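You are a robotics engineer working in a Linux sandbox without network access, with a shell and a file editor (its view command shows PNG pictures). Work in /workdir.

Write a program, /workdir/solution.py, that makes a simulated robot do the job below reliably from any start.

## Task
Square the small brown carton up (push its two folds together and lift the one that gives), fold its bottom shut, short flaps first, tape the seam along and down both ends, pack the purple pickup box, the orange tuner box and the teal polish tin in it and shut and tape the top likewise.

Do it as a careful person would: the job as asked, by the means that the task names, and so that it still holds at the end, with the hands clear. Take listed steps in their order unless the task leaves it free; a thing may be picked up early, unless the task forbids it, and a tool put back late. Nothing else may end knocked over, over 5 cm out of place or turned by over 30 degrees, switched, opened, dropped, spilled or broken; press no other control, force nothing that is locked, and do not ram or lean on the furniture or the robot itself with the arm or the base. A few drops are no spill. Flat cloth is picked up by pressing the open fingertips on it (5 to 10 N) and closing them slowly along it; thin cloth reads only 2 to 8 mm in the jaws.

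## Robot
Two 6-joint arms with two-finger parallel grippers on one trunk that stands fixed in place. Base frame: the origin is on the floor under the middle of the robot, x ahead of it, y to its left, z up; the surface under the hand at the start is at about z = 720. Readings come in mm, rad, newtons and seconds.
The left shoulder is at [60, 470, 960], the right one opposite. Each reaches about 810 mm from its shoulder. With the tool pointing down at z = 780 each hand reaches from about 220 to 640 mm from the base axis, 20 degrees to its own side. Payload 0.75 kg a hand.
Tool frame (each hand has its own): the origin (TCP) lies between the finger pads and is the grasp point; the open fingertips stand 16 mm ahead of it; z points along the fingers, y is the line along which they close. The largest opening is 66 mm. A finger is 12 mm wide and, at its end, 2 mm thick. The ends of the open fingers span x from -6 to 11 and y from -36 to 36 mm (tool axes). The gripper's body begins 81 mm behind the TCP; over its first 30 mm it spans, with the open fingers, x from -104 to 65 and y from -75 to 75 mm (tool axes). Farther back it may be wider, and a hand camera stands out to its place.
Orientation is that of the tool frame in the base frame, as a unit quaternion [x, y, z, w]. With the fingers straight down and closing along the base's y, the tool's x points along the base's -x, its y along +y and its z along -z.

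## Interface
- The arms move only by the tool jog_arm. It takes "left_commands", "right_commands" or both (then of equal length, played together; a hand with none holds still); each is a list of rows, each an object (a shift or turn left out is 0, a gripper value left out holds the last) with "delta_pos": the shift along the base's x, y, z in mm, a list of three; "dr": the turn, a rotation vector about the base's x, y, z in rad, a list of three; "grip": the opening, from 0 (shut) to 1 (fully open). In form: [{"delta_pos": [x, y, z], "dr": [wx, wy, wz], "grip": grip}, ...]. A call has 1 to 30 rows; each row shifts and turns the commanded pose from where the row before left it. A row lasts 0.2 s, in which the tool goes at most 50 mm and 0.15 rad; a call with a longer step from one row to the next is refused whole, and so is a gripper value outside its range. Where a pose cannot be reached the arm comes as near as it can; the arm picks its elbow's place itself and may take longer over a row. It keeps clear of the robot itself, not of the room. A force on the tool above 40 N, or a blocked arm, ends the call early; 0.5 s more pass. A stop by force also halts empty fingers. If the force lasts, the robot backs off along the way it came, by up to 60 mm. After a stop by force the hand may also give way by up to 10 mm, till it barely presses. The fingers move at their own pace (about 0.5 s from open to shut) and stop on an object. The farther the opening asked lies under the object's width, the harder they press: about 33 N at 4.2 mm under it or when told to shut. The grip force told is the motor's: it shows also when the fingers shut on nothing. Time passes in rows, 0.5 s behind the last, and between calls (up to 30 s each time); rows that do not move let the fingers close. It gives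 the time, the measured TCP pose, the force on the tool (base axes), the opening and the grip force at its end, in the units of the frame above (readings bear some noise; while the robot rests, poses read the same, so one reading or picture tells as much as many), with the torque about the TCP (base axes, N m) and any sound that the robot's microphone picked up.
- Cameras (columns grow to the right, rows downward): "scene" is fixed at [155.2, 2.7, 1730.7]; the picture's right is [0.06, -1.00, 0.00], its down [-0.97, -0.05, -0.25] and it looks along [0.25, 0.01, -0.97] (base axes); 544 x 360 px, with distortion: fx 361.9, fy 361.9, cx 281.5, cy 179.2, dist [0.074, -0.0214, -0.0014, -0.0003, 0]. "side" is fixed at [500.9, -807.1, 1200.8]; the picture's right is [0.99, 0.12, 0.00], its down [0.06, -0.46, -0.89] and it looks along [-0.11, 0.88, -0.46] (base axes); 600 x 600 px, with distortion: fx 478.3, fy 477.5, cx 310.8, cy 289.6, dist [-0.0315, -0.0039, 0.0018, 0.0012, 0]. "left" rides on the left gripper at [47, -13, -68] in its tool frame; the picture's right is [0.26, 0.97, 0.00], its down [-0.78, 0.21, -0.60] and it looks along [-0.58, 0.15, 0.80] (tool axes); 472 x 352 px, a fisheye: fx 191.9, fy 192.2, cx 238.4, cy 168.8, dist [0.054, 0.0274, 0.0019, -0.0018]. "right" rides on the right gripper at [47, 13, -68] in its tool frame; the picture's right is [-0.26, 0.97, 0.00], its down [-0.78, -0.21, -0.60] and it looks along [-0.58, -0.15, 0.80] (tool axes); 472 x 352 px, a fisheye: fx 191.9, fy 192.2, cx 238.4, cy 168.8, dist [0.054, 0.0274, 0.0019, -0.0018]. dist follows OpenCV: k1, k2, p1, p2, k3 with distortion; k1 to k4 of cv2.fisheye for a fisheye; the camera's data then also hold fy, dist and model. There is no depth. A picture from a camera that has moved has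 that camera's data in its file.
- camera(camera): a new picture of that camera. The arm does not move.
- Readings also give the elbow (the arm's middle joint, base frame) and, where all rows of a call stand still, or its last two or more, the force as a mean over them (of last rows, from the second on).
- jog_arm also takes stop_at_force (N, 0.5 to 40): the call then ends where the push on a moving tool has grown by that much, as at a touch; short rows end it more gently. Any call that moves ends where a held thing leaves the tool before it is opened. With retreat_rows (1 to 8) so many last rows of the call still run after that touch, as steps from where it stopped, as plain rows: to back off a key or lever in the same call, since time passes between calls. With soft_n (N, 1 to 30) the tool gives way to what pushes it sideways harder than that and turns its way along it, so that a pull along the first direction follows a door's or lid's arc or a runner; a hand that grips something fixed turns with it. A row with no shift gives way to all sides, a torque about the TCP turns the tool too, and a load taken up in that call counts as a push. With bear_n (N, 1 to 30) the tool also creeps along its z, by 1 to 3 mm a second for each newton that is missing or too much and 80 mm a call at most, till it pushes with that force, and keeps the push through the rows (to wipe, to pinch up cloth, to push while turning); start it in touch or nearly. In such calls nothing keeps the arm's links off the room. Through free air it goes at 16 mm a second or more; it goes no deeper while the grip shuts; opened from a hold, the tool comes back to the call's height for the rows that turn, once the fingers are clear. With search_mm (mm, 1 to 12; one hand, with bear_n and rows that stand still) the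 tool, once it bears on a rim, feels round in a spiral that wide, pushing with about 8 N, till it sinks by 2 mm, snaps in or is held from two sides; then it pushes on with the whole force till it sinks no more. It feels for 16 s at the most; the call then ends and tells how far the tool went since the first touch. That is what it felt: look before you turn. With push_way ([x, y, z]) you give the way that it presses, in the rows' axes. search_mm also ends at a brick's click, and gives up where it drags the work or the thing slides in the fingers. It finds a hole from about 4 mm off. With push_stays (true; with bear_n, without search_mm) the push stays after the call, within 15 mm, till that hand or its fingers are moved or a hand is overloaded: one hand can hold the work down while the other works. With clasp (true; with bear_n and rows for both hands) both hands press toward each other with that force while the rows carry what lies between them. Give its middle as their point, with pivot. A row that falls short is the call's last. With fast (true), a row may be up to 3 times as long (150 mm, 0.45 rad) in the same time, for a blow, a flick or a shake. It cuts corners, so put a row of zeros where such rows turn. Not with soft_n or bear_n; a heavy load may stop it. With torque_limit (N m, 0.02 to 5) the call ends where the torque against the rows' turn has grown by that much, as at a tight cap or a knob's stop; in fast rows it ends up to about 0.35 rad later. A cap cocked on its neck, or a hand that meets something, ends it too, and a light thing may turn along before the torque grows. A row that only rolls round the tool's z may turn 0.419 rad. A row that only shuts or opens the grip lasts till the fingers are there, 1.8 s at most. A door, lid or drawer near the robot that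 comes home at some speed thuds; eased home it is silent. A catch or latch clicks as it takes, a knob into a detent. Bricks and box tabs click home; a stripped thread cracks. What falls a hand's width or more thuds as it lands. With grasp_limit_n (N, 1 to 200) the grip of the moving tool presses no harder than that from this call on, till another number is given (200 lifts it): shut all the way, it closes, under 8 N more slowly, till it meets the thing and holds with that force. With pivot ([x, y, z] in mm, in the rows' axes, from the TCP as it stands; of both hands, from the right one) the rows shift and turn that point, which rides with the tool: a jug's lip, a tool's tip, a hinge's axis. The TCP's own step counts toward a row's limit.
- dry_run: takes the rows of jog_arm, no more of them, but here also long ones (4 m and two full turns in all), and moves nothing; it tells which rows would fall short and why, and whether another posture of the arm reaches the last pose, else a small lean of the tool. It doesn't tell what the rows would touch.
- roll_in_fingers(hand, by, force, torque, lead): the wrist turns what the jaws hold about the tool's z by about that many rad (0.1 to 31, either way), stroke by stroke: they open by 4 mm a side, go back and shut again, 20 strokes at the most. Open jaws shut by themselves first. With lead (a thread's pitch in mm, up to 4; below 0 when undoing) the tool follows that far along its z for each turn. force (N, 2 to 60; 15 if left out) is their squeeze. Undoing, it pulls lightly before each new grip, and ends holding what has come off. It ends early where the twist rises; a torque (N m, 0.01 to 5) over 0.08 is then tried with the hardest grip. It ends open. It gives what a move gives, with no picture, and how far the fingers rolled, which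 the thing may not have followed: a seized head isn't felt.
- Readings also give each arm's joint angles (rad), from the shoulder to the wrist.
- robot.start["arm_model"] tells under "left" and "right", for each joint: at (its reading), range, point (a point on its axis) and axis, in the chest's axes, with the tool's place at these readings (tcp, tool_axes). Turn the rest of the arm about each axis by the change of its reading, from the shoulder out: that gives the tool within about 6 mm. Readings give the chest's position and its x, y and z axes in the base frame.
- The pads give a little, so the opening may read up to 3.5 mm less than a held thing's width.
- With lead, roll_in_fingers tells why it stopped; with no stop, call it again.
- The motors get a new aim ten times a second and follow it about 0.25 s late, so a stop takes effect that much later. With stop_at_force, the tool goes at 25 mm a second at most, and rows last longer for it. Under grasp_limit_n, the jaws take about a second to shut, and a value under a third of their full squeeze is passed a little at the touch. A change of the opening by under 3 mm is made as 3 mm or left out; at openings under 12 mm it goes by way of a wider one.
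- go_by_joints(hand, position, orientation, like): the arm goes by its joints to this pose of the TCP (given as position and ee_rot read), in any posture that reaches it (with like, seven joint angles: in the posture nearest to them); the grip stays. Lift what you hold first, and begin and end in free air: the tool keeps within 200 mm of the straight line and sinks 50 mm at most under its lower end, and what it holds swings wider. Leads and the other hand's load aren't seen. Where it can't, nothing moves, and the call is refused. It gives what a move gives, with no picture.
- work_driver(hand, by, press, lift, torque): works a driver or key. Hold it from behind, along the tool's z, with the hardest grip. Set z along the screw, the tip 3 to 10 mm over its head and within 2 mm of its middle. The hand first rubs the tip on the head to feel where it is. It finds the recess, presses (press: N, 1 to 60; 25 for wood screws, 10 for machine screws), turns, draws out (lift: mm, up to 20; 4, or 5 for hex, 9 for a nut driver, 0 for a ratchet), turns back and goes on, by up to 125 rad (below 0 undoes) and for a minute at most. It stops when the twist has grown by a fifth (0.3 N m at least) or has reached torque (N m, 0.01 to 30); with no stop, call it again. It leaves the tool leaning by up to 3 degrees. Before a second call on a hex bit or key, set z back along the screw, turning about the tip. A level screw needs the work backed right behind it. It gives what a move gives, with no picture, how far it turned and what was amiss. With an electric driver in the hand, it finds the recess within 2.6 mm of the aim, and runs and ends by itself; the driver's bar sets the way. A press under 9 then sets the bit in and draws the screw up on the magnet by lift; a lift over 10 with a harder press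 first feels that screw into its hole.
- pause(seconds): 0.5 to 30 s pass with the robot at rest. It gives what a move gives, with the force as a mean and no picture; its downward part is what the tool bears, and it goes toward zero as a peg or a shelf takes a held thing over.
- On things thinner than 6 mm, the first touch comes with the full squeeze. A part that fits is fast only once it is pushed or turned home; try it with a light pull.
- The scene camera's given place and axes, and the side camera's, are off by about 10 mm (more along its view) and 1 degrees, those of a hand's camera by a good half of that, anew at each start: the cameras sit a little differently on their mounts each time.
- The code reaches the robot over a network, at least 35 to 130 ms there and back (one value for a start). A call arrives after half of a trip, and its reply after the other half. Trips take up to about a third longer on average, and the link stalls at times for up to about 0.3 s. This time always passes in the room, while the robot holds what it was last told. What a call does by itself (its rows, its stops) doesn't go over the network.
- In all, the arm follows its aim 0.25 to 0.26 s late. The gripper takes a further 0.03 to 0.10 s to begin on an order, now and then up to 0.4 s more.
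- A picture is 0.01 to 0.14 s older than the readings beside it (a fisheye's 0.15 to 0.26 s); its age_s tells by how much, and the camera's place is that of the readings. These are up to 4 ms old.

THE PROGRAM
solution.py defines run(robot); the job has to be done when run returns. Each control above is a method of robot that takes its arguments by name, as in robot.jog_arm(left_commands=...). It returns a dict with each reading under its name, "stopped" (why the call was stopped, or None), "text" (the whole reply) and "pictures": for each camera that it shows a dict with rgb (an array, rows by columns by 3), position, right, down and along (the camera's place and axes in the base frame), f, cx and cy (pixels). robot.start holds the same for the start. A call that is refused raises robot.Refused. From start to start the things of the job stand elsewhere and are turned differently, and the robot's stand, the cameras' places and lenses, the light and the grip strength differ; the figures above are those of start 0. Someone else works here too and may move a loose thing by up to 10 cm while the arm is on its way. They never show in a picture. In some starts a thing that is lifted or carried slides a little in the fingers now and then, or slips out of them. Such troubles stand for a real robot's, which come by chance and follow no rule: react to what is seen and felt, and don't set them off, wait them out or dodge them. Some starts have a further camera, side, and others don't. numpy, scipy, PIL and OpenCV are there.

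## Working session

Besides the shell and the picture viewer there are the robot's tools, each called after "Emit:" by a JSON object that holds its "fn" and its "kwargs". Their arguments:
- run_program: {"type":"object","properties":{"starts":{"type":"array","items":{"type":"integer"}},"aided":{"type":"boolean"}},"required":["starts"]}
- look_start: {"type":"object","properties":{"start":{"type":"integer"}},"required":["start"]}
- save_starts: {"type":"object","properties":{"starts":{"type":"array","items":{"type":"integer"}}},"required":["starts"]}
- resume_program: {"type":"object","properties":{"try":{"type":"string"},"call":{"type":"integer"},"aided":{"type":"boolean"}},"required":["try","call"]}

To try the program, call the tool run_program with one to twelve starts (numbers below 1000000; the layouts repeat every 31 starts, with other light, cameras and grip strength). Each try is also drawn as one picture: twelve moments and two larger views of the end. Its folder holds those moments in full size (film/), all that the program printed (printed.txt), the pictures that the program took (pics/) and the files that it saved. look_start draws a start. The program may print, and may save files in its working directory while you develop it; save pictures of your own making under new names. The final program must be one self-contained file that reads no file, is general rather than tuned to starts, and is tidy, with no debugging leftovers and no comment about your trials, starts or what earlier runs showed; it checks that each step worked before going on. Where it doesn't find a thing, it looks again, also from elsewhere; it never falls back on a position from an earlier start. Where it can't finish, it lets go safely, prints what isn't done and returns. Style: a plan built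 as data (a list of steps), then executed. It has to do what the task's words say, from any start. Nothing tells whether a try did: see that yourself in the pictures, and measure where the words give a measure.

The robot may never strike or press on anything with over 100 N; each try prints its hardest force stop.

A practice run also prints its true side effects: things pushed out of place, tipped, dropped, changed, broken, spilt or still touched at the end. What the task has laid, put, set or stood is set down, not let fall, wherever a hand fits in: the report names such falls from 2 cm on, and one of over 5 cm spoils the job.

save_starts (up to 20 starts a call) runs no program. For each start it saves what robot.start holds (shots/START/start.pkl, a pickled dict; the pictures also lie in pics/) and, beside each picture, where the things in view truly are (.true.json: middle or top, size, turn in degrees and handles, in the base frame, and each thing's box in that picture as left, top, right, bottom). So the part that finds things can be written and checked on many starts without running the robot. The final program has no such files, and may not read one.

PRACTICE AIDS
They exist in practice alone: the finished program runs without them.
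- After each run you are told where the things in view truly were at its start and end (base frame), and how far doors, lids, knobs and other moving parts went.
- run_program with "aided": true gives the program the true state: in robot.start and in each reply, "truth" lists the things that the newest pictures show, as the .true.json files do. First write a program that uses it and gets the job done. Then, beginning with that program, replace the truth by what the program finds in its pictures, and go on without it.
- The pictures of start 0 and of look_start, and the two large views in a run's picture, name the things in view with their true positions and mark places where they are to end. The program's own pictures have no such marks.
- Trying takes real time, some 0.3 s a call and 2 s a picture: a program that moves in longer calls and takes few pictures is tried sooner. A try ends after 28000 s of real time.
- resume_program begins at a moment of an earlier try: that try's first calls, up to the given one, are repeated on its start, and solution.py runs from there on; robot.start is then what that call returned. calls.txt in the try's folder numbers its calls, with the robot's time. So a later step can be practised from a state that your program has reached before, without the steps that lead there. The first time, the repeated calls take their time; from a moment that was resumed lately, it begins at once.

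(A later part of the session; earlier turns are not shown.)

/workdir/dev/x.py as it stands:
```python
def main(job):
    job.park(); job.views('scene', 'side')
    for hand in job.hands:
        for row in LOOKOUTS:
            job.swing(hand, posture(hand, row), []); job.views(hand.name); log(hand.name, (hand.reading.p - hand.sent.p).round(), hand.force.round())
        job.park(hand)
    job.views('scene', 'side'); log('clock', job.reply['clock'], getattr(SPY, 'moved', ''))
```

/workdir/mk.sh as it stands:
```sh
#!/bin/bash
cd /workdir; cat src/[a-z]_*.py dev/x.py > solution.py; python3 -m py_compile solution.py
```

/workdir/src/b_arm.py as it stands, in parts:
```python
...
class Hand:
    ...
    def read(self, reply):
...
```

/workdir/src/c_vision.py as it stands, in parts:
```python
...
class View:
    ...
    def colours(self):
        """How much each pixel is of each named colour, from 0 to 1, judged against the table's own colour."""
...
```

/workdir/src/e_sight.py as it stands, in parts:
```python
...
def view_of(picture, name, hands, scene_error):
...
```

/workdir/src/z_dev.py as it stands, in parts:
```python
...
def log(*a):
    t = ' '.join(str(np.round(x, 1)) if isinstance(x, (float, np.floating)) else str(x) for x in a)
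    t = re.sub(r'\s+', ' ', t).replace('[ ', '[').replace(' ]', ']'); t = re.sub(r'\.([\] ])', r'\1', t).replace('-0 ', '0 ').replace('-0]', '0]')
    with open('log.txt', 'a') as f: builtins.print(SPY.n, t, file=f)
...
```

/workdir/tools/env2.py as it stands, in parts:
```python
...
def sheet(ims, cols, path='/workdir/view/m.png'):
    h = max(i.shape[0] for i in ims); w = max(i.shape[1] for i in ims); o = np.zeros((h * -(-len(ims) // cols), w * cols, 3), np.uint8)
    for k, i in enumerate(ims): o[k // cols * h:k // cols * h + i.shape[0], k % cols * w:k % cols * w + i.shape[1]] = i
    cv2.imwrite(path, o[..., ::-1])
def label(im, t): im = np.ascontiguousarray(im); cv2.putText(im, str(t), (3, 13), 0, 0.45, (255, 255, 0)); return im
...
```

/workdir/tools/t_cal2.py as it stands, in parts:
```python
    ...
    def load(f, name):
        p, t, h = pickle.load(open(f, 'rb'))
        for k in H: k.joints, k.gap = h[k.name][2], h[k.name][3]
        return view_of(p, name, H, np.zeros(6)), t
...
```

View /workdir/view/m.png

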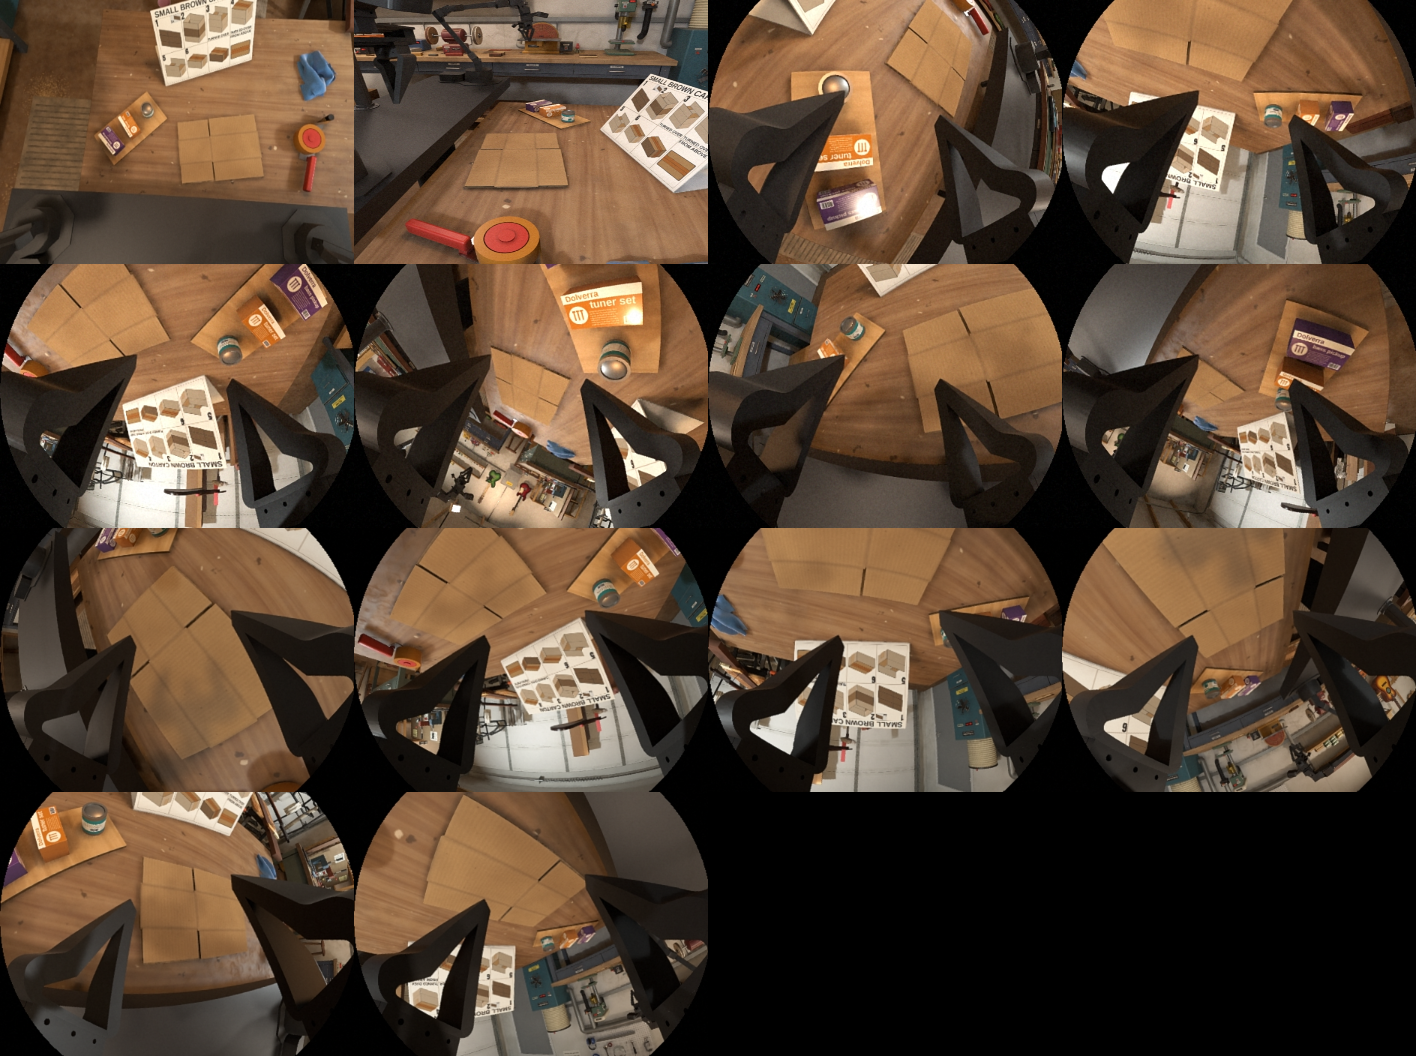

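Emit:
{"fn": "run_program", "kwargs": {"starts": [1,2,3,5,7,12,17,24,27,30], "aided": true}}

```text
start 1: the program ran to its end; ended at 98 s after 48 calls; force stops 0; side effects: none; picture: runs/062_start1/film.png
truly, at the start (base frame, mm): purple pickup box middle [311.0, 111.0, 749.0], turned -176.0 degrees; small brown carton inside top [408.0, -92.0, 794.0], turned -93.0 degrees; orange tuner box middle [309.0, 206.0, 751.0], turned 177.0 degrees; teal polish tin middle [307.0, 301.0, 754.0], turned -179.0 degrees; order board middle [309.0, 206.0, 724.0], turned -179.0 degrees; small brown carton left bottom flap middle [372.0, -55.0, 728.0], turned to 0.0 degrees (shut 90.0, open 0.0); small brown carton front bottom flap middle [366.0, -90.0, 722.0], turned to -0.0 degrees (shut 90.0, open 0.0); small brown carton back bottom flap middle [359.0, -230.0, 731.0], turned to 0.0 degrees (shut 90.0, open 0.0); small brown carton left wall middle [454.0, -60.0, 728.0], turned to 2.0 degrees (shut 90.0, open 0.0); small brown carton right bottom flap middle [361.0, -265.0, 724.0], turned to -0.0 degrees (shut 90.0, open 0.0); small brown carton back wall middle [445.0, -234.0, 731.0], turned to 178.0 degrees (shut 90.0, open 0.0); small brown carton right wall middle [443.0, -270.0, 724.0], turned to 2.0 degrees (shut 90.0, open 0.0); small brown carton left top flap middle [537.0, -64.0, 728.0], turned to 0.0 degrees (shut 90.0, open 0.0); small brown carton front top flap middle [539.0, -99.0, 722.0], turned to -0.0 degrees (shut 90.0, open 0.0); small brown carton back top flap middle [531.0, -239.0, 731.0], turned to 0.0 degrees (shut 90.0, open 0.0)
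truly, at the end (base frame, mm): purple pickup box middle [311.0, 111.0, 749.0], turned -176.0 degrees; small brown carton inside top [408.0, -92.0, 794.0], turned -93.0 degrees; orange tuner box middle [309.0, 206.0, 751.0], turned 177.0 degrees; teal polish tin middle [307.0, 301.0, 754.0], turned -179.0 degrees; red tape gun middle [433.0, -490.0, 749.0], turned 9.0 degrees
truly, parts that move: small brown carton left bottom flap turns from 90 (shut) to 0 (open) degrees: 0 at the start, 0 to 0 on the way, 0 at the end; small brown carton front bottom flap turns from 90 (shut) to 0 (open) degrees: -0 at the start, -0 to -0 on the way, -0 at the end; small brown carton back bottom flap turns from 90 (shut) to 0 (open) degrees: 0 at the start, 0 to 0 on the way, 0 at the end; small brown carton left wall turns from 90 (shut) to 0 (open) degrees: 2 at the start, 2 to 2 on the way, 2 at the end; small brown carton right bottom flap turns from 90 (shut) to 0 (open) degrees: -0 at the start, -0 to -0 on the way, -0 at the end; small brown carton back wall turns from 90 (shut) to 0 (open) degrees: 178 at the start, 178 to 178 on the way, 178 at the end; small brown carton right wall turns from 90 (shut) to 0 (open) degrees: 2 at the start, 2 to 2 on the way, 2 at the end; small brown carton left top flap turns from 90 (shut) to 0 (open) degrees: 0 at the start, 0 to 0 on the way, 0 at the end

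start 2: the program ran to its end; ended at 99 s after 48 calls; force stops 0; side effects: none; picture: runs/062_start2/film.png
truly, at the start (base frame, mm): purple pickup box middle [534.0, 310.0, 749.0], turned 31.0 degrees; small brown carton inside top [476.0, -122.0, 793.0], turned -134.0 degrees; orange tuner box middle [579.0, 226.0, 751.0], turned 24.0 degrees; teal polish tin middle [624.0, 142.0, 754.0], turned 28.0 degrees; order board middle [579.0, 226.0, 724.0], turned 28.0 degrees; small brown carton back bottom flap middle [349.0, -194.0, 731.0], turned to 0.0 degrees (shut 90.0, open 0.0); small brown carton right bottom flap middle [328.0, -223.0, 724.0], turned to -0.0 degrees (shut 90.0, open 0.0); small brown carton front bottom flap middle [446.0, -93.0, 722.0], turned to 0.0 degrees (shut 90.0, open 0.0); small brown carton left bottom flap middle [473.0, -70.0, 728.0], turned to 0.0 degrees (shut 90.0, open 0.0); small brown carton back wall middle [412.0, -254.0, 731.0], turned to 178.0 degrees (shut 90.0, open 0.0); small brown carton right wall middle [388.0, -280.0, 724.0], turned to 2.0 degrees (shut 90.0, open 0.0); small brown carton left wall middle [533.0, -127.0, 728.0], turned to 2.0 degrees (shut 90.0, open 0.0); small brown carton back top flap middle [475.0, -313.0, 731.0], turned to 0.0 degrees (shut 90.0, open 0.0); small brown carton right top flap middle [448.0, -336.0, 724.0], turned to -0.0 degrees (shut 90.0, open 0.0); small brown carton front top flap middle [571.0, -212.0, 722.0], turned to 0.0 degrees (shut 90.0, open 0.0); small brown carton left top flap middle [592.0, -184.0, 728.0], turned to 0.0 degrees (shut 90.0, open 0.0)
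truly, at the end (base frame, mm): purple pickup box middle [534.0, 310.0, 749.0], turned 31.0 degrees; small brown carton inside top [476.0, -122.0, 793.0], turned -134.0 degrees; orange tuner box middle [579.0, 226.0, 751.0], turned 24.0 degrees; teal polish tin middle [624.0, 142.0, 754.0], turned 28.0 degrees; red tape gun middle [489.0, -509.0, 749.0], turned -5.0 degrees
truly, parts that move: small brown carton back bottom flap turns from 90 (shut) to 0 (open) degrees: 0 at the start, 0 to 0 on the way, 0 at the end; small brown carton right bottom flap turns from 90 (shut) to 0 (open) degrees: -0 at the start, -0 to -0 on the way, -0 at the end; small brown carton front bottom flap turns from 90 (shut) to 0 (open) degrees: 0 at the start, 0 to 0 on the way, 0 at the end; small brown carton left bottom flap turns from 90 (shut) to 0 (open) degrees: 0 at the start, 0 to 0 on the way, 0 at the end; small brown carton back wall turns from 90 (shut) to 0 (open) degrees: 178 at the start, 178 to 178 on the way, 178 at the end; small brown carton right wall turns from 90 (shut) to 0 (open) degrees: 2 at the start, 2 to 2 on the way, 2 at the end; small brown carton left wall turns from 90 (shut) to 0 (open) degrees: 2 at the start, 2 to 2 on the way, 2 at the end; small brown carton back top flap turns from 90 (shut) to 0 (open) degrees: 0 at the start, 0 to 0 on the way, 0 at the end

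start 3: the program ran to its end; ended at 99 s after 48 calls; force stops 0; side effects: none; picture: runs/062_start3/film.png
truly, at the start (base frame, mm): purple pickup box middle [289.0, 46.0, 749.0], turned 128.0 degrees; small brown carton inside top [328.0, -181.0, 793.0], turned -89.0 degrees; orange tuner box middle [367.0, 101.0, 751.0], turned 121.0 degrees; teal polish tin middle [444.0, 156.0, 754.0], turned 125.0 degrees; order board middle [367.0, 101.0, 724.0], turned 125.0 degrees; small brown carton left wall middle [372.0, -145.0, 728.0], turned to 2.0 degrees (shut 90.0, open 0.0); small brown carton back wall middle [376.0, -320.0, 731.0], turned to 178.0 degrees (shut 90.0, open 0.0); small brown carton left bottom flap middle [289.0, -146.0, 728.0], turned to 0.0 degrees (shut 90.0, open 0.0); small brown carton front bottom flap middle [286.0, -182.0, 722.0], turned to 0.0 degrees (shut 90.0, open 0.0); small brown carton back bottom flap middle [289.0, -322.0, 731.0], turned to 0.0 degrees (shut 90.0, open 0.0); small brown carton left top flap middle [454.0, -143.0, 728.0], turned to 0.0 degrees (shut 90.0, open 0.0); small brown carton front top flap middle [459.0, -178.0, 722.0], turned to 0.0 degrees (shut 90.0, open 0.0); small brown carton back top flap middle [462.0, -318.0, 731.0], turned to 0.0 degrees (shut 90.0, open 0.0); small brown carton right wall middle [376.0, -355.0, 724.0], turned to 2.0 degrees (shut 90.0, open 0.0); small brown carton right bottom flap middle [294.0, -357.0, 724.0], turned to -0.0 degrees (shut 90.0, open 0.0); small brown carton right top flap middle [459.0, -353.0, 724.0], turned to -0.0 degrees (shut 90.0, open 0.0)
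truly, at the end (base frame, mm): purple pickup box middle [289.0, 46.0, 749.0], turned 128.0 degrees; small brown carton inside top [328.0, -181.0, 793.0], turned -89.0 degrees; orange tuner box middle [367.0, 101.0, 751.0], turned 121.0 degrees; teal polish tin middle [444.0, 156.0, 754.0], turned 125.0 degrees; red tape gun middle [358.0, -559.0, 749.0], turned 21.0 degrees; small brown carton right bottom flap middle [294.0, -357.0, 724.0], turned to -0.0 degrees (shut 90.0, open 0.0); small brown carton right wall middle [376.0, -355.0, 724.0], turned to 2.0 degrees (shut 90.0, open 0.0); small brown carton back bottom flap middle [289.0, -322.0, 731.0], turned to 0.0 degrees (shut 90.0, open 0.0); small brown carton back wall middle [376.0, -320.0, 731.0], turned to 178.0 degrees (shut 90.0, open 0.0)
truly, parts that move: small brown carton left wall turns from 90 (shut) to 0 (open) degrees: 2 at the start, 2 to 2 on the way, 2 at the end; small brown carton back wall turns from 90 (shut) to 0 (open) degrees: 178 at the start, 178 to 178 on the way, 178 at the end; small brown carton left bottom flap turns from 90 (shut) to 0 (open) degrees: 0 at the start, 0 to 0 on the way, 0 at the end; small brown carton front bottom flap turns from 90 (shut) to 0 (open) degrees: 0 at the start, 0 to 0 on the way, 0 at the end; small brown carton back bottom flap turns from 90 (shut) to 0 (open) degrees: 0 at the start, 0 to 0 on the way, 0 at the end; small brown carton left top flap turns from 90 (shut) to 0 (open) degrees: 0 at the start, 0 to 0 on the way, 0 at the end; small brown carton front top flap turns from 90 (shut) to 0 (open) degrees: 0 at the start, 0 to 0 on the way, 0 at the end; small brown carton back top flap turns from 90 (shut) to 0 (open) degrees: 0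 at the start, 0 to 0 on the way, 0 at the end

start 5: the program ran to its end; ended at 104 s after 48 calls; force stops 0; side effects: none; picture: runs/062_start5/film.png
truly, at the start (base frame, mm): small brown carton middle [304.0, -135.0, 722.0], turned -76.0 degrees; purple pickup box middle [299.0, 251.0, 749.0], turned 19.0 degrees; small brown carton inside top [261.0, -145.0, 793.0], turned -76.0 degrees; orange tuner box middle [326.0, 160.0, 751.0], turned 12.0 degrees; teal polish tin middle [353.0, 69.0, 754.0], turned 16.0 degrees; order board middle [326.0, 160.0, 724.0], turned 16.0 degrees; small brown carton left top flap middle [376.0, -81.0, 728.0], turned to 0.0 degrees (shut 90.0, open 0.0); small brown carton front top flap middle [388.0, -115.0, 722.0], turned to 0.0 degrees (shut 90.0, open 0.0); small brown carton left wall middle [296.0, -101.0, 728.0], turned to 2.0 degrees (shut 90.0, open 0.0); small brown carton back wall middle [337.0, -271.0, 731.0], turned to 178.0 degrees (shut 90.0, open 0.0); small brown carton back top flap middle [421.0, -250.0, 731.0], turned to 0.0 degrees (shut 90.0, open 0.0); small brown carton right wall middle [345.0, -305.0, 724.0], turned to 2.0 degrees (shut 90.0, open 0.0); small brown carton back bottom flap middle [253.0, -291.0, 731.0], turned to 0.0 degrees (shut 90.0, open 0.0); small brown carton right bottom flap middle [265.0, -324.0, 724.0], turned to -0.0 degrees (shut 90.0, open 0.0); small brown carton front bottom flap middle [220.0, -155.0, 722.0], turned to 0.0 degrees (shut 90.0, open 0.0); small brown carton left bottom flap middle [215.0, -120.0, 728.0], turned to 0.0 degrees (shut 90.0, open 0.0)
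truly, at the end (base frame, mm): small brown carton middle [304.0, -135.0, 722.0], turned -76.0 degrees; purple pickup box middle [299.0, 251.0, 749.0], turned 19.0 degrees; small brown carton inside top [261.0, -145.0, 793.0], turned -76.0 degrees; orange tuner box middle [326.0, 160.0, 751.0], turned 12.0 degrees; teal polish tin middle [353.0, 69.0, 754.0], turned 16.0 degrees; red tape gun middle [376.0, -459.0, 749.0], turned -19.0 degrees; small brown carton right bottom flap middle [265.0, -324.0, 724.0], turned to -0.0 degrees (shut 90.0, open 0.0); small brown carton back bottom flap middle [253.0, -291.0, 731.0], turned to 0.0 degrees (shut 90.0, open 0.0); small brown carton right wall middle [345.0, -305.0, 724.0], turned to 2.0 degrees (shut 90.0, open 0.0)
truly, parts that move: small brown carton left top flap turns from 90 (shut) to 0 (open) degrees: 0 at the start, 0 to 0 on the way, 0 at the end; small brown carton front top flap turns from 90 (shut) to 0 (open) degrees: 0 at the start, 0 to 0 on the way, 0 at the end; small brown carton left wall turns from 90 (shut) to 0 (open) degrees: 2 at the start, 2 to 2 on the way, 2 at the end; small brown carton back wall turns from 90 (shut) to 0 (open) degrees: 178 at the start, 178 to 178 on the way, 178 at the end; small brown carton back top flap turns from 90 (shut) to 0 (open) degrees: 0 at the start, 0 to 0 on the way, 0 at the end; small brown carton right wall turns from 90 (shut) to 0 (open) degrees: 2 at the start, 2 to 2 on the way, 2 at the end; small brown carton back bottom flap turns from 90 (shut) to 0 (open) degrees: 0 at the start, 0 to 0 on the way, 0 at the end; small brown carton right bottom flap turns from 90 (shut) to 0 (open) degrees: -0 at the start, -0 to -0 on the way, -0 at the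 end

start 7: the program ran to its end; ended at 98 s after 48 calls; force stops 0; side effects: none; picture: runs/062_start7/film.png
truly, at the start (base frame, mm): small brown carton middle [420.0, -43.0, 722.0], turned -68.0 degrees; purple pickup box middle [468.0, 285.0, 749.0], turned 61.0 degrees; small brown carton inside top [378.0, -60.0, 793.0], turned -68.0 degrees; orange tuner box middle [549.0, 235.0, 751.0], turned 54.0 degrees; teal polish tin middle [629.0, 185.0, 754.0], turned 58.0 degrees; small brown carton left bottom flap middle [330.0, -41.0, 728.0], turned to 0.0 degrees (shut 90.0, open 0.0); small brown carton front bottom flap middle [340.0, -75.0, 722.0], turned to 0.0 degrees (shut 90.0, open 0.0); small brown carton left wall middle [406.0, -10.0, 728.0], turned to 2.0 degrees (shut 90.0, open 0.0); small brown carton back bottom flap middle [392.0, -205.0, 731.0], turned to 0.0 degrees (shut 90.0, open 0.0); small brown carton back wall middle [472.0, -173.0, 731.0], turned to 178.0 degrees (shut 90.0, open 0.0); small brown carton right bottom flap middle [409.0, -236.0, 724.0], turned to -0.0 degrees (shut 90.0, open 0.0); small brown carton left top flap middle [483.0, 21.0, 728.0], turned to 0.0 degrees (shut 90.0, open 0.0); small brown carton right wall middle [485.0, -205.0, 724.0], turned to 2.0 degrees (shut 90.0, open 0.0); small brown carton front top flap middle [500.0, -10.0, 722.0], turned to 0.0 degrees (shut 90.0, open 0.0); order board middle [549.0, 235.0, 724.0], turned 58.0 degrees; small brown carton back top flap middle [552.0, -140.0, 731.0], turned to 0.0 degrees (shut 90.0, open 0.0)
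truly, at the end (base frame, mm): small brown carton middle [420.0, -43.0, 722.0], turned -68.0 degrees; purple pickup box middle [468.0, 285.0, 749.0], turned 61.0 degrees; small brown carton inside top [378.0, -60.0, 793.0], turned -68.0 degrees; orange tuner box middle [549.0, 235.0, 751.0], turned 54.0 degrees; teal polish tin middle [629.0, 185.0, 754.0], turned 58.0 degrees; red tape gun middle [389.0, -405.0, 749.0], turned -6.0 degrees
truly, parts that move: small brown carton left bottom flap turns from 90 (shut) to 0 (open) degrees: 0 at the start, 0 to 0 on the way, 0 at the end; small brown carton front bottom flap turns from 90 (shut) to 0 (open) degrees: 0 at the start, 0 to 0 on the way, 0 at the end; small brown carton left wall turns from 90 (shut) to 0 (open) degrees: 2 at the start, 2 to 2 on the way, 2 at the end; small brown carton back bottom flap turns from 90 (shut) to 0 (open) degrees: 0 at the start, 0 to 0 on the way, 0 at the end; small brown carton back wall turns from 90 (shut) to 0 (open) degrees: 178 at the start, 178 to 178 on the way, 178 at the end; small brown carton right bottom flap turns from 90 (shut) to 0 (open) degrees: -0 at the start, -0 to -0 on the way, -0 at the end; small brown carton left top flap turns from 90 (shut) to 0 (open) degrees: 0 at the start, 0 to 0 on the way, 0 at the end; small brown carton right wall turns from 90 (shut) to 0 (open) degrees: 2 at the start, 2 to 2 on the way, 2 at the end

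start 12: the program ran to its end; ended at 102 s after 48 calls; force stops 0; side effects: none; picture: runs/062_start12/film.png
truly, at the start (base frame, mm): small brown carton middle [362.0, -113.0, 722.0], turned -62.0 degrees; purple pickup box middle [330.0, 100.0, 749.0], turned -169.0 degrees; small brown carton inside top [322.0, -134.0, 793.0], turned -62.0 degrees; orange tuner box middle [316.0, 194.0, 751.0], turned -176.0 degrees; teal polish tin middle [302.0, 288.0, 754.0], turned -172.0 degrees; small brown carton left bottom flap middle [272.0, -121.0, 728.0], turned to 0.0 degrees (shut 90.0, open 0.0); small brown carton front bottom flap middle [285.0, -153.0, 722.0], turned to 0.0 degrees (shut 90.0, open 0.0); small brown carton left wall middle [345.0, -82.0, 728.0], turned to 2.0 degrees (shut 90.0, open 0.0); order board middle [316.0, 194.0, 724.0], turned -172.0 degrees; small brown carton back bottom flap middle [351.0, -277.0, 731.0], turned to 0.0 degrees (shut 90.0, open 0.0); small brown carton back wall middle [427.0, -237.0, 731.0], turned to 178.0 degrees (shut 90.0, open 0.0); small brown carton left top flap middle [418.0, -44.0, 728.0], turned to 0.0 degrees (shut 90.0, open 0.0); small brown carton front top flap middle [438.0, -73.0, 722.0], turned to 0.0 degrees (shut 90.0, open 0.0); small brown carton right bottom flap middle [371.0, -306.0, 724.0], turned to -0.0 degrees (shut 90.0, open 0.0); small brown carton right wall middle [444.0, -268.0, 724.0], turned to 2.0 degrees (shut 90.0, open 0.0); small brown carton back top flap middle [503.0, -196.0, 731.0], turned to 0.0 degrees (shut 90.0, open 0.0)
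truly, at the end (base frame, mm): small brown carton middle [362.0, -113.0, 722.0], turned -62.0 degrees; purple pickup box middle [330.0, 100.0, 749.0], turned -169.0 degrees; small brown carton inside top [322.0, -134.0, 793.0], turned -62.0 degrees; orange tuner box middle [316.0, 194.0, 751.0], turned -176.0 degrees; teal polish tin middle [302.0, 288.0, 754.0], turned -172.0 degrees; red tape gun middle [353.0, -460.0, 749.0], turned -18.0 degrees; small brown carton right bottom flap middle [371.0, -306.0, 724.0], turned to -0.0 degrees (shut 90.0, open 0.0)
truly, parts that move: small brown carton left bottom flap turns from 90 (shut) to 0 (open) degrees: 0 at the start, 0 to 0 on the way, 0 at the end; small brown carton front bottom flap turns from 90 (shut) to 0 (open) degrees: 0 at the start, 0 to 0 on the way, 0 at the end; small brown carton left wall turns from 90 (shut) to 0 (open) degrees: 2 at the start, 2 to 2 on the way, 2 at the end; small brown carton back bottom flap turns from 90 (shut) to 0 (open) degrees: 0 at the start, 0 to 0 on the way, 0 at the end; small brown carton back wall turns from 90 (shut) to 0 (open) degrees: 178 at the start, 178 to 178 on the way, 178 at the end; small brown carton left top flap turns from 90 (shut) to 0 (open) degrees: 0 at the start, 0 to 0 on the way, 0 at the end; small brown carton front top flap turns from 90 (shut) to 0 (open) degrees: 0 at the start, 0 to 0 on the way, 0 at the end; small brown carton right bottom flap turns from 90 (shut) to 0 (open) degrees: -0 at the start, -0 to -0 on the way, -0 at the end

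start 17: the program ran to its end; ended at 100 s after 48 calls; force stops 0; side effects: none; picture: runs/062_start17/film.png
truly, at the start (base frame, mm): small brown carton middle [397.0, -205.0, 722.0], turned 129.0 degrees; purple pickup box middle [298.0, 127.0, 749.0], turned 118.0 degrees; small brown carton inside top [432.0, -177.0, 793.0], turned 129.0 degrees; orange tuner box middle [385.0, 166.0, 751.0], turned 111.0 degrees; teal polish tin middle [471.0, 206.0, 754.0], turned 115.0 degrees; small brown carton left wall middle [419.0, -232.0, 728.0], turned to 2.0 degrees (shut 90.0, open 0.0); small brown carton left top flap middle [356.0, -284.0, 728.0], turned to 0.0 degrees (shut 90.0, open 0.0); small brown carton left bottom flap middle [483.0, -180.0, 728.0], turned to 0.0 degrees (shut 90.0, open 0.0); small brown carton front top flap middle [330.0, -260.0, 722.0], turned to 0.0 degrees (shut 90.0, open 0.0); small brown carton front bottom flap middle [464.0, -150.0, 722.0], turned to 0.0 degrees (shut 90.0, open 0.0); small brown carton back wall middle [308.0, -97.0, 731.0], turned to 178.0 degrees (shut 90.0, open 0.0); small brown carton back top flap middle [242.0, -152.0, 731.0], turned to 0.0 degrees (shut 90.0, open 0.0); small brown carton back bottom flap middle [375.0, -42.0, 731.0], turned to 0.0 degrees (shut 90.0, open 0.0); order board middle [385.0, 166.0, 724.0], turned 115.0 degrees; carton leaflet middle [700.0, -121.0, 853.0], turned -99.0 degrees; small brown carton right top flap middle [222.0, -122.0, 724.0], turned to -0.0 degrees (shut 90.0, open 0.0)
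truly, at the end (base frame, mm): small brown carton middle [397.0, -205.0, 722.0], turned 129.0 degrees; purple pickup box middle [298.0, 127.0, 749.0], turned 118.0 degrees; small brown carton inside top [432.0, -177.0, 793.0], turned 129.0 degrees; orange tuner box middle [385.0, 166.0, 751.0], turned 111.0 degrees; teal polish tin middle [471.0, 206.0, 754.0], turned 115.0 degrees; red tape gun middle [375.0, -549.0, 749.0], turned 20.0 degrees
truly, parts that move: small brown carton left wall turns from 90 (shut) to 0 (open) degrees: 2 at the start, 2 to 2 on the way, 2 at the end; small brown carton left top flap turns from 90 (shut) to 0 (open) degrees: 0 at the start, 0 to 0 on the way, 0 at the end; small brown carton left bottom flap turns from 90 (shut) to 0 (open) degrees: 0 at the start, 0 to 0 on the way, 0 at the end; small brown carton front top flap turns from 90 (shut) to 0 (open) degrees: 0 at the start, 0 to 0 on the way, 0 at the end; small brown carton front bottom flap turns from 90 (shut) to 0 (open) degrees: 0 at the start, 0 to 0 on the way, 0 at the end; small brown carton back wall turns from 90 (shut) to 0 (open) degrees: 178 at the start, 178 to 178 on the way, 178 at the end; small brown carton back top flap turns from 90 (shut) to 0 (open) degrees: 0 at the start, 0 to 0 on the way, 0 at the end; small brown carton back bottom flap turns from 90 (shut) to 0 (open) degrees: 0 at the start, 0 to 0 on the way, 0 at the end

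start 24: the program ran to its end; ended at 102 s after 48 calls; force stops 0; side effects: none; picture: runs/062_start24/film.png
truly, at the start (base frame, mm): small brown carton middle [387.0, -121.0, 722.0], turned -78.0 degrees; purple pickup box middle [378.0, 148.0, 749.0], turned 77.0 degrees; small brown carton inside top [344.0, -130.0, 793.0], turned -78.0 degrees; orange tuner box middle [469.0, 123.0, 751.0], turned 70.0 degrees; teal polish tin middle [560.0, 97.0, 754.0], turned 74.0 degrees; order board middle [469.0, 123.0, 724.0], turned 74.0 degrees; small brown carton left bottom flap middle [299.0, -104.0, 728.0], turned to 0.0 degrees (shut 90.0, open 0.0); small brown carton front bottom flap middle [303.0, -139.0, 722.0], turned to 0.0 degrees (shut 90.0, open 0.0); small brown carton left wall middle [380.0, -86.0, 728.0], turned to 2.0 degrees (shut 90.0, open 0.0); small brown carton left top flap middle [460.0, -69.0, 728.0], turned to 0.0 degrees (shut 90.0, open 0.0); small brown carton back bottom flap middle [333.0, -276.0, 731.0], turned to 0.0 degrees (shut 90.0, open 0.0); small brown carton back wall middle [417.0, -257.0, 731.0], turned to 178.0 degrees (shut 90.0, open 0.0); small brown carton front top flap middle [472.0, -102.0, 722.0], turned to 0.0 degrees (shut 90.0, open 0.0); small brown carton right bottom flap middle [344.0, -309.0, 724.0], turned to -0.0 degrees (shut 90.0, open 0.0); small brown carton right wall middle [425.0, -292.0, 724.0], turned to 2.0 degrees (shut 90.0, open 0.0); small brown carton back top flap middle [501.0, -239.0, 731.0], turned to 0.0 degrees (shut 90.0, open 0.0)
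truly, at the end (base frame, mm): small brown carton middle [387.0, -121.0, 722.0], turned -78.0 degrees; purple pickup box middle [378.0, 148.0, 749.0], turned 77.0 degrees; small brown carton inside top [344.0, -130.0, 793.0], turned -78.0 degrees; orange tuner box middle [469.0, 123.0, 751.0], turned 70.0 degrees; teal polish tin middle [560.0, 97.0, 754.0], turned 74.0 degrees; red tape gun middle [388.0, -476.0, 749.0], turned -7.0 degrees; small brown carton right bottom flap middle [344.0, -309.0, 724.0], turned to -0.0 degrees (shut 90.0, open 0.0)
truly, parts that move: small brown carton left bottom flap turns from 90 (shut) to 0 (open) degrees: 0 at the start, 0 to 0 on the way, 0 at the end; small brown carton front bottom flap turns from 90 (shut) to 0 (open) degrees: 0 at the start, 0 to 0 on the way, 0 at the end; small brown carton left wall turns from 90 (shut) to 0 (open) degrees: 2 at the start, 2 to 2 on the way, 2 at the end; small brown carton left top flap turns from 90 (shut) to 0 (open) degrees: 0 at the start, 0 to 0 on the way, 0 at the end; small brown carton back bottom flap turns from 90 (shut) to 0 (open) degrees: 0 at the start, 0 to 0 on the way, 0 at the end; small brown carton back wall turns from 90 (shut) to 0 (open) degrees: 178 at the start, 178 to 178 on the way, 178 at the end; small brown carton front top flap turns from 90 (shut) to 0 (open) degrees: 0 at the start, 0 to 0 on the way, 0 at the end; small brown carton right bottom flap turns from 90 (shut) to 0 (open) degrees: -0 at the start, -0 to -0 on the way, -0 at the end

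start 27: the program ran to its end; ended at 99 s after 48 calls; force stops 0; side effects: none; picture: runs/062_start27/film.png
truly, at the start (base frame, mm): small brown carton middle [401.0, -125.0, 722.0], turned -102.0 degrees; purple pickup box middle [515.0, 130.0, 749.0], turned 154.0 degrees; small brown carton inside top [357.0, -116.0, 793.0], turned -102.0 degrees; orange tuner box middle [561.0, 213.0, 751.0], turned 147.0 degrees; teal polish tin middle [607.0, 296.0, 754.0], turned 151.0 degrees; small brown carton left bottom flap middle [327.0, -74.0, 728.0], turned to 0.0 degrees (shut 90.0, open 0.0); small brown carton front bottom flap middle [316.0, -108.0, 722.0], turned to 0.0 degrees (shut 90.0, open 0.0); small brown carton left wall middle [408.0, -91.0, 728.0], turned to 2.0 degrees (shut 90.0, open 0.0); small brown carton back bottom flap middle [288.0, -245.0, 731.0], turned to 0.0 degrees (shut 90.0, open 0.0); small brown carton back wall middle [373.0, -262.0, 731.0], turned to 178.0 degrees (shut 90.0, open 0.0); small brown carton right bottom flap middle [285.0, -280.0, 724.0], turned to -0.0 degrees (shut 90.0, open 0.0); small brown carton left top flap middle [489.0, -107.0, 728.0], turned to 0.0 degrees (shut 90.0, open 0.0); small brown carton front top flap middle [486.0, -142.0, 722.0], turned to 0.0 degrees (shut 90.0, open 0.0); small brown carton right wall middle [366.0, -297.0, 724.0], turned to 2.0 degrees (shut 90.0, open 0.0); small brown carton back top flap middle [458.0, -279.0, 731.0], turned to 0.0 degrees (shut 90.0, open 0.0); small brown carton right top flap middle [447.0, -313.0, 724.0], turned to -0.0 degrees (shut 90.0, open 0.0)
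truly, at the end (base frame, mm): small brown carton middle [401.0, -125.0, 722.0], turned -102.0 degrees; purple pickup box middle [515.0, 130.0, 749.0], turned 154.0 degrees; small brown carton inside top [357.0, -116.0, 793.0], turned -102.0 degrees; orange tuner box middle [561.0, 213.0, 751.0], turned 147.0 degrees; teal polish tin middle [607.0, 296.0, 754.0], turned 151.0 degrees; red tape gun middle [472.0, -511.0, 749.0], turned 15.0 degrees
truly, parts that move: small brown carton left bottom flap turns from 90 (shut) to 0 (open) degrees: 0 at the start, 0 to 0 on the way, 0 at the end; small brown carton front bottom flap turns from 90 (shut) to 0 (open) degrees: 0 at the start, 0 to 0 on the way, 0 at the end; small brown carton left wall turns from 90 (shut) to 0 (open) degrees: 2 at the start, 2 to 2 on the way, 2 at the end; small brown carton back bottom flap turns from 90 (shut) to 0 (open) degrees: 0 at the start, 0 to 0 on the way, 0 at the end; small brown carton back wall turns from 90 (shut) to 0 (open) degrees: 178 at the start, 178 to 178 on the way, 178 at the end; small brown carton right bottom flap turns from 90 (shut) to 0 (open) degrees: -0 at the start, -0 to -0 on the way, -0 at the end; small brown carton left top flap turns from 90 (shut) to 0 (open) degrees: 0 at the start, 0 to 0 on the way, 0 at the end; small brown carton front top flap turns from 90 (shut) to 0 (open) degrees: 0 at the start, 0 to 0 on the way, 0 at the end

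start 30: the program ran to its end; ended at 98 s after 48 calls; force stops 0; side effects: none; picture: runs/062_start30/film.png
truly, at the start (base frame, mm): small brown carton middle [362.0, -124.0, 722.0], turned -121.0 degrees; purple pickup box middle [289.0, 128.0, 749.0], turned 138.0 degrees; small brown carton inside top [324.0, -101.0, 793.0], turned -121.0 degrees; orange tuner box middle [356.0, 195.0, 751.0], turned 131.0 degrees; teal polish tin middle [423.0, 263.0, 754.0], turned 135.0 degrees; order board middle [356.0, 195.0, 724.0], turned 135.0 degrees; small brown carton left wall middle [380.0, -94.0, 728.0], turned to 2.0 degrees (shut 90.0, open 0.0); small brown carton left bottom flap middle [310.0, -51.0, 728.0], turned to 0.0 degrees (shut 90.0, open 0.0); small brown carton front bottom flap middle [288.0, -79.0, 722.0], turned to 0.0 degrees (shut 90.0, open 0.0); small brown carton back wall middle [289.0, -244.0, 731.0], turned to 178.0 degrees (shut 90.0, open 0.0); small brown carton left top flap middle [450.0, -137.0, 728.0], turned to 0.0 degrees (shut 90.0, open 0.0); small brown carton front top flap middle [435.0, -169.0, 722.0], turned to 0.0 degrees (shut 90.0, open 0.0); small brown carton back bottom flap middle [215.0, -199.0, 731.0], turned to 0.0 degrees (shut 90.0, open 0.0); small brown carton back top flap middle [362.0, -289.0, 731.0], turned to 0.0 degrees (shut 90.0, open 0.0); small brown carton right wall middle [270.0, -274.0, 724.0], turned to 2.0 degrees (shut 90.0, open 0.0); small brown carton right top flap middle [341.0, -317.0, 724.0], turned to -0.0 degrees (shut 90.0, open 0.0)
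truly, at the end (base frame, mm): purple pickup box middle [289.0, 128.0, 749.0], turned 138.0 degrees; small brown carton inside top [324.0, -101.0, 793.0], turned -121.0 degrees; orange tuner box middle [356.0, 195.0, 751.0], turned 131.0 degrees; teal polish tin middle [423.0, 263.0, 754.0], turned 135.0 degrees; red tape gun middle [367.0, -477.0, 749.0], turned 2.0 degrees; small brown carton right top flap middle [341.0, -317.0, 724.0], turned to -0.0 degrees (shut 90.0, open 0.0); small brown carton back top flap middle [362.0, -289.0, 731.0], turned to 0.0 degrees (shut 90.0, open 0.0)
truly, parts that move: small brown carton left wall turns from 90 (shut) to 0 (open) degrees: 2 at the start, 2 to 2 on the way, 2 at the end; small brown carton left bottom flap turns from 90 (shut) to 0 (open) degrees: 0 at the start, 0 to 0 on the way, 0 at the end; small brown carton front bottom flap turns from 90 (shut) to 0 (open) degrees: 0 at the start, 0 to 0 on the way, 0 at the end; small brown carton back wall turns from 90 (shut) to 0 (open) degrees: 178 at the start, 178 to 178 on the way, 178 at the end; small brown carton left top flap turns from 90 (shut) to 0 (open) degrees: 0 at the start, 0 to 0 on the way, 0 at the end; small brown carton front top flap turns from 90 (shut) to 0 (open) degrees: 0 at the start, 0 to 0 on the way, 0 at the end; small brown carton back bottom flap turns from 90 (shut) to 0 (open) degrees: 0 at the start, 0 to 0 on the way, 0 at the end; small brown carton back top flap turns from 90 (shut) to 0 (open) degrees: 0 at the start, 0 to 0 on the way, 0 at the end
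```

```bash
cd /workdir
cat >> tools/env2.py <<'E'
import io
class _U(pickle.Unpickler):
    def persistent_load(s, i): return None if i == 'robot' else globals()[i]
def loads(b): return _U(io.BytesIO(b)).load()
def shot(f, H=None, errors=None):
    p, t, h = pickle.load(open(f, 'rb')); h = loads(h); name = f[:-4].split('_')[-1]
    if H:
        for a, b in zip(H, h): a.joints, a.gap = b.joints - b.zero_error + a.zero_error, b.gap
    return view_of(p, name, H or h, (errors or {}).get(name, np.zeros(6))), t
SURVEYS = sorted(_g.glob('/workdir/runs/06[12]_*'))
def last_truth(d): return pickle.load(open(sorted(_g.glob(d + '/s*.pkl'))[-1], 'rb'))[1]
E
python3 - <<'E'
exec(open('/workdir/tools/env2.py').read())
ims=[]
for d in SURVEYS:
    v,t=shot(sorted(_g.glob(d+'/s*scene.pkl'))[0]); c=v.colours()
    m=np.dstack([np.maximum(c['card'],c['red']),c['card'],c['purple']]); ims+=[label(cv2.resize(v.rgb,(354,234)),d[-2:]),cv2.resize((m*255*v.usable[...,None]).astype(np.uint8),(354,234))]
sheet(ims,4)
E
```

```text
(no output)
```

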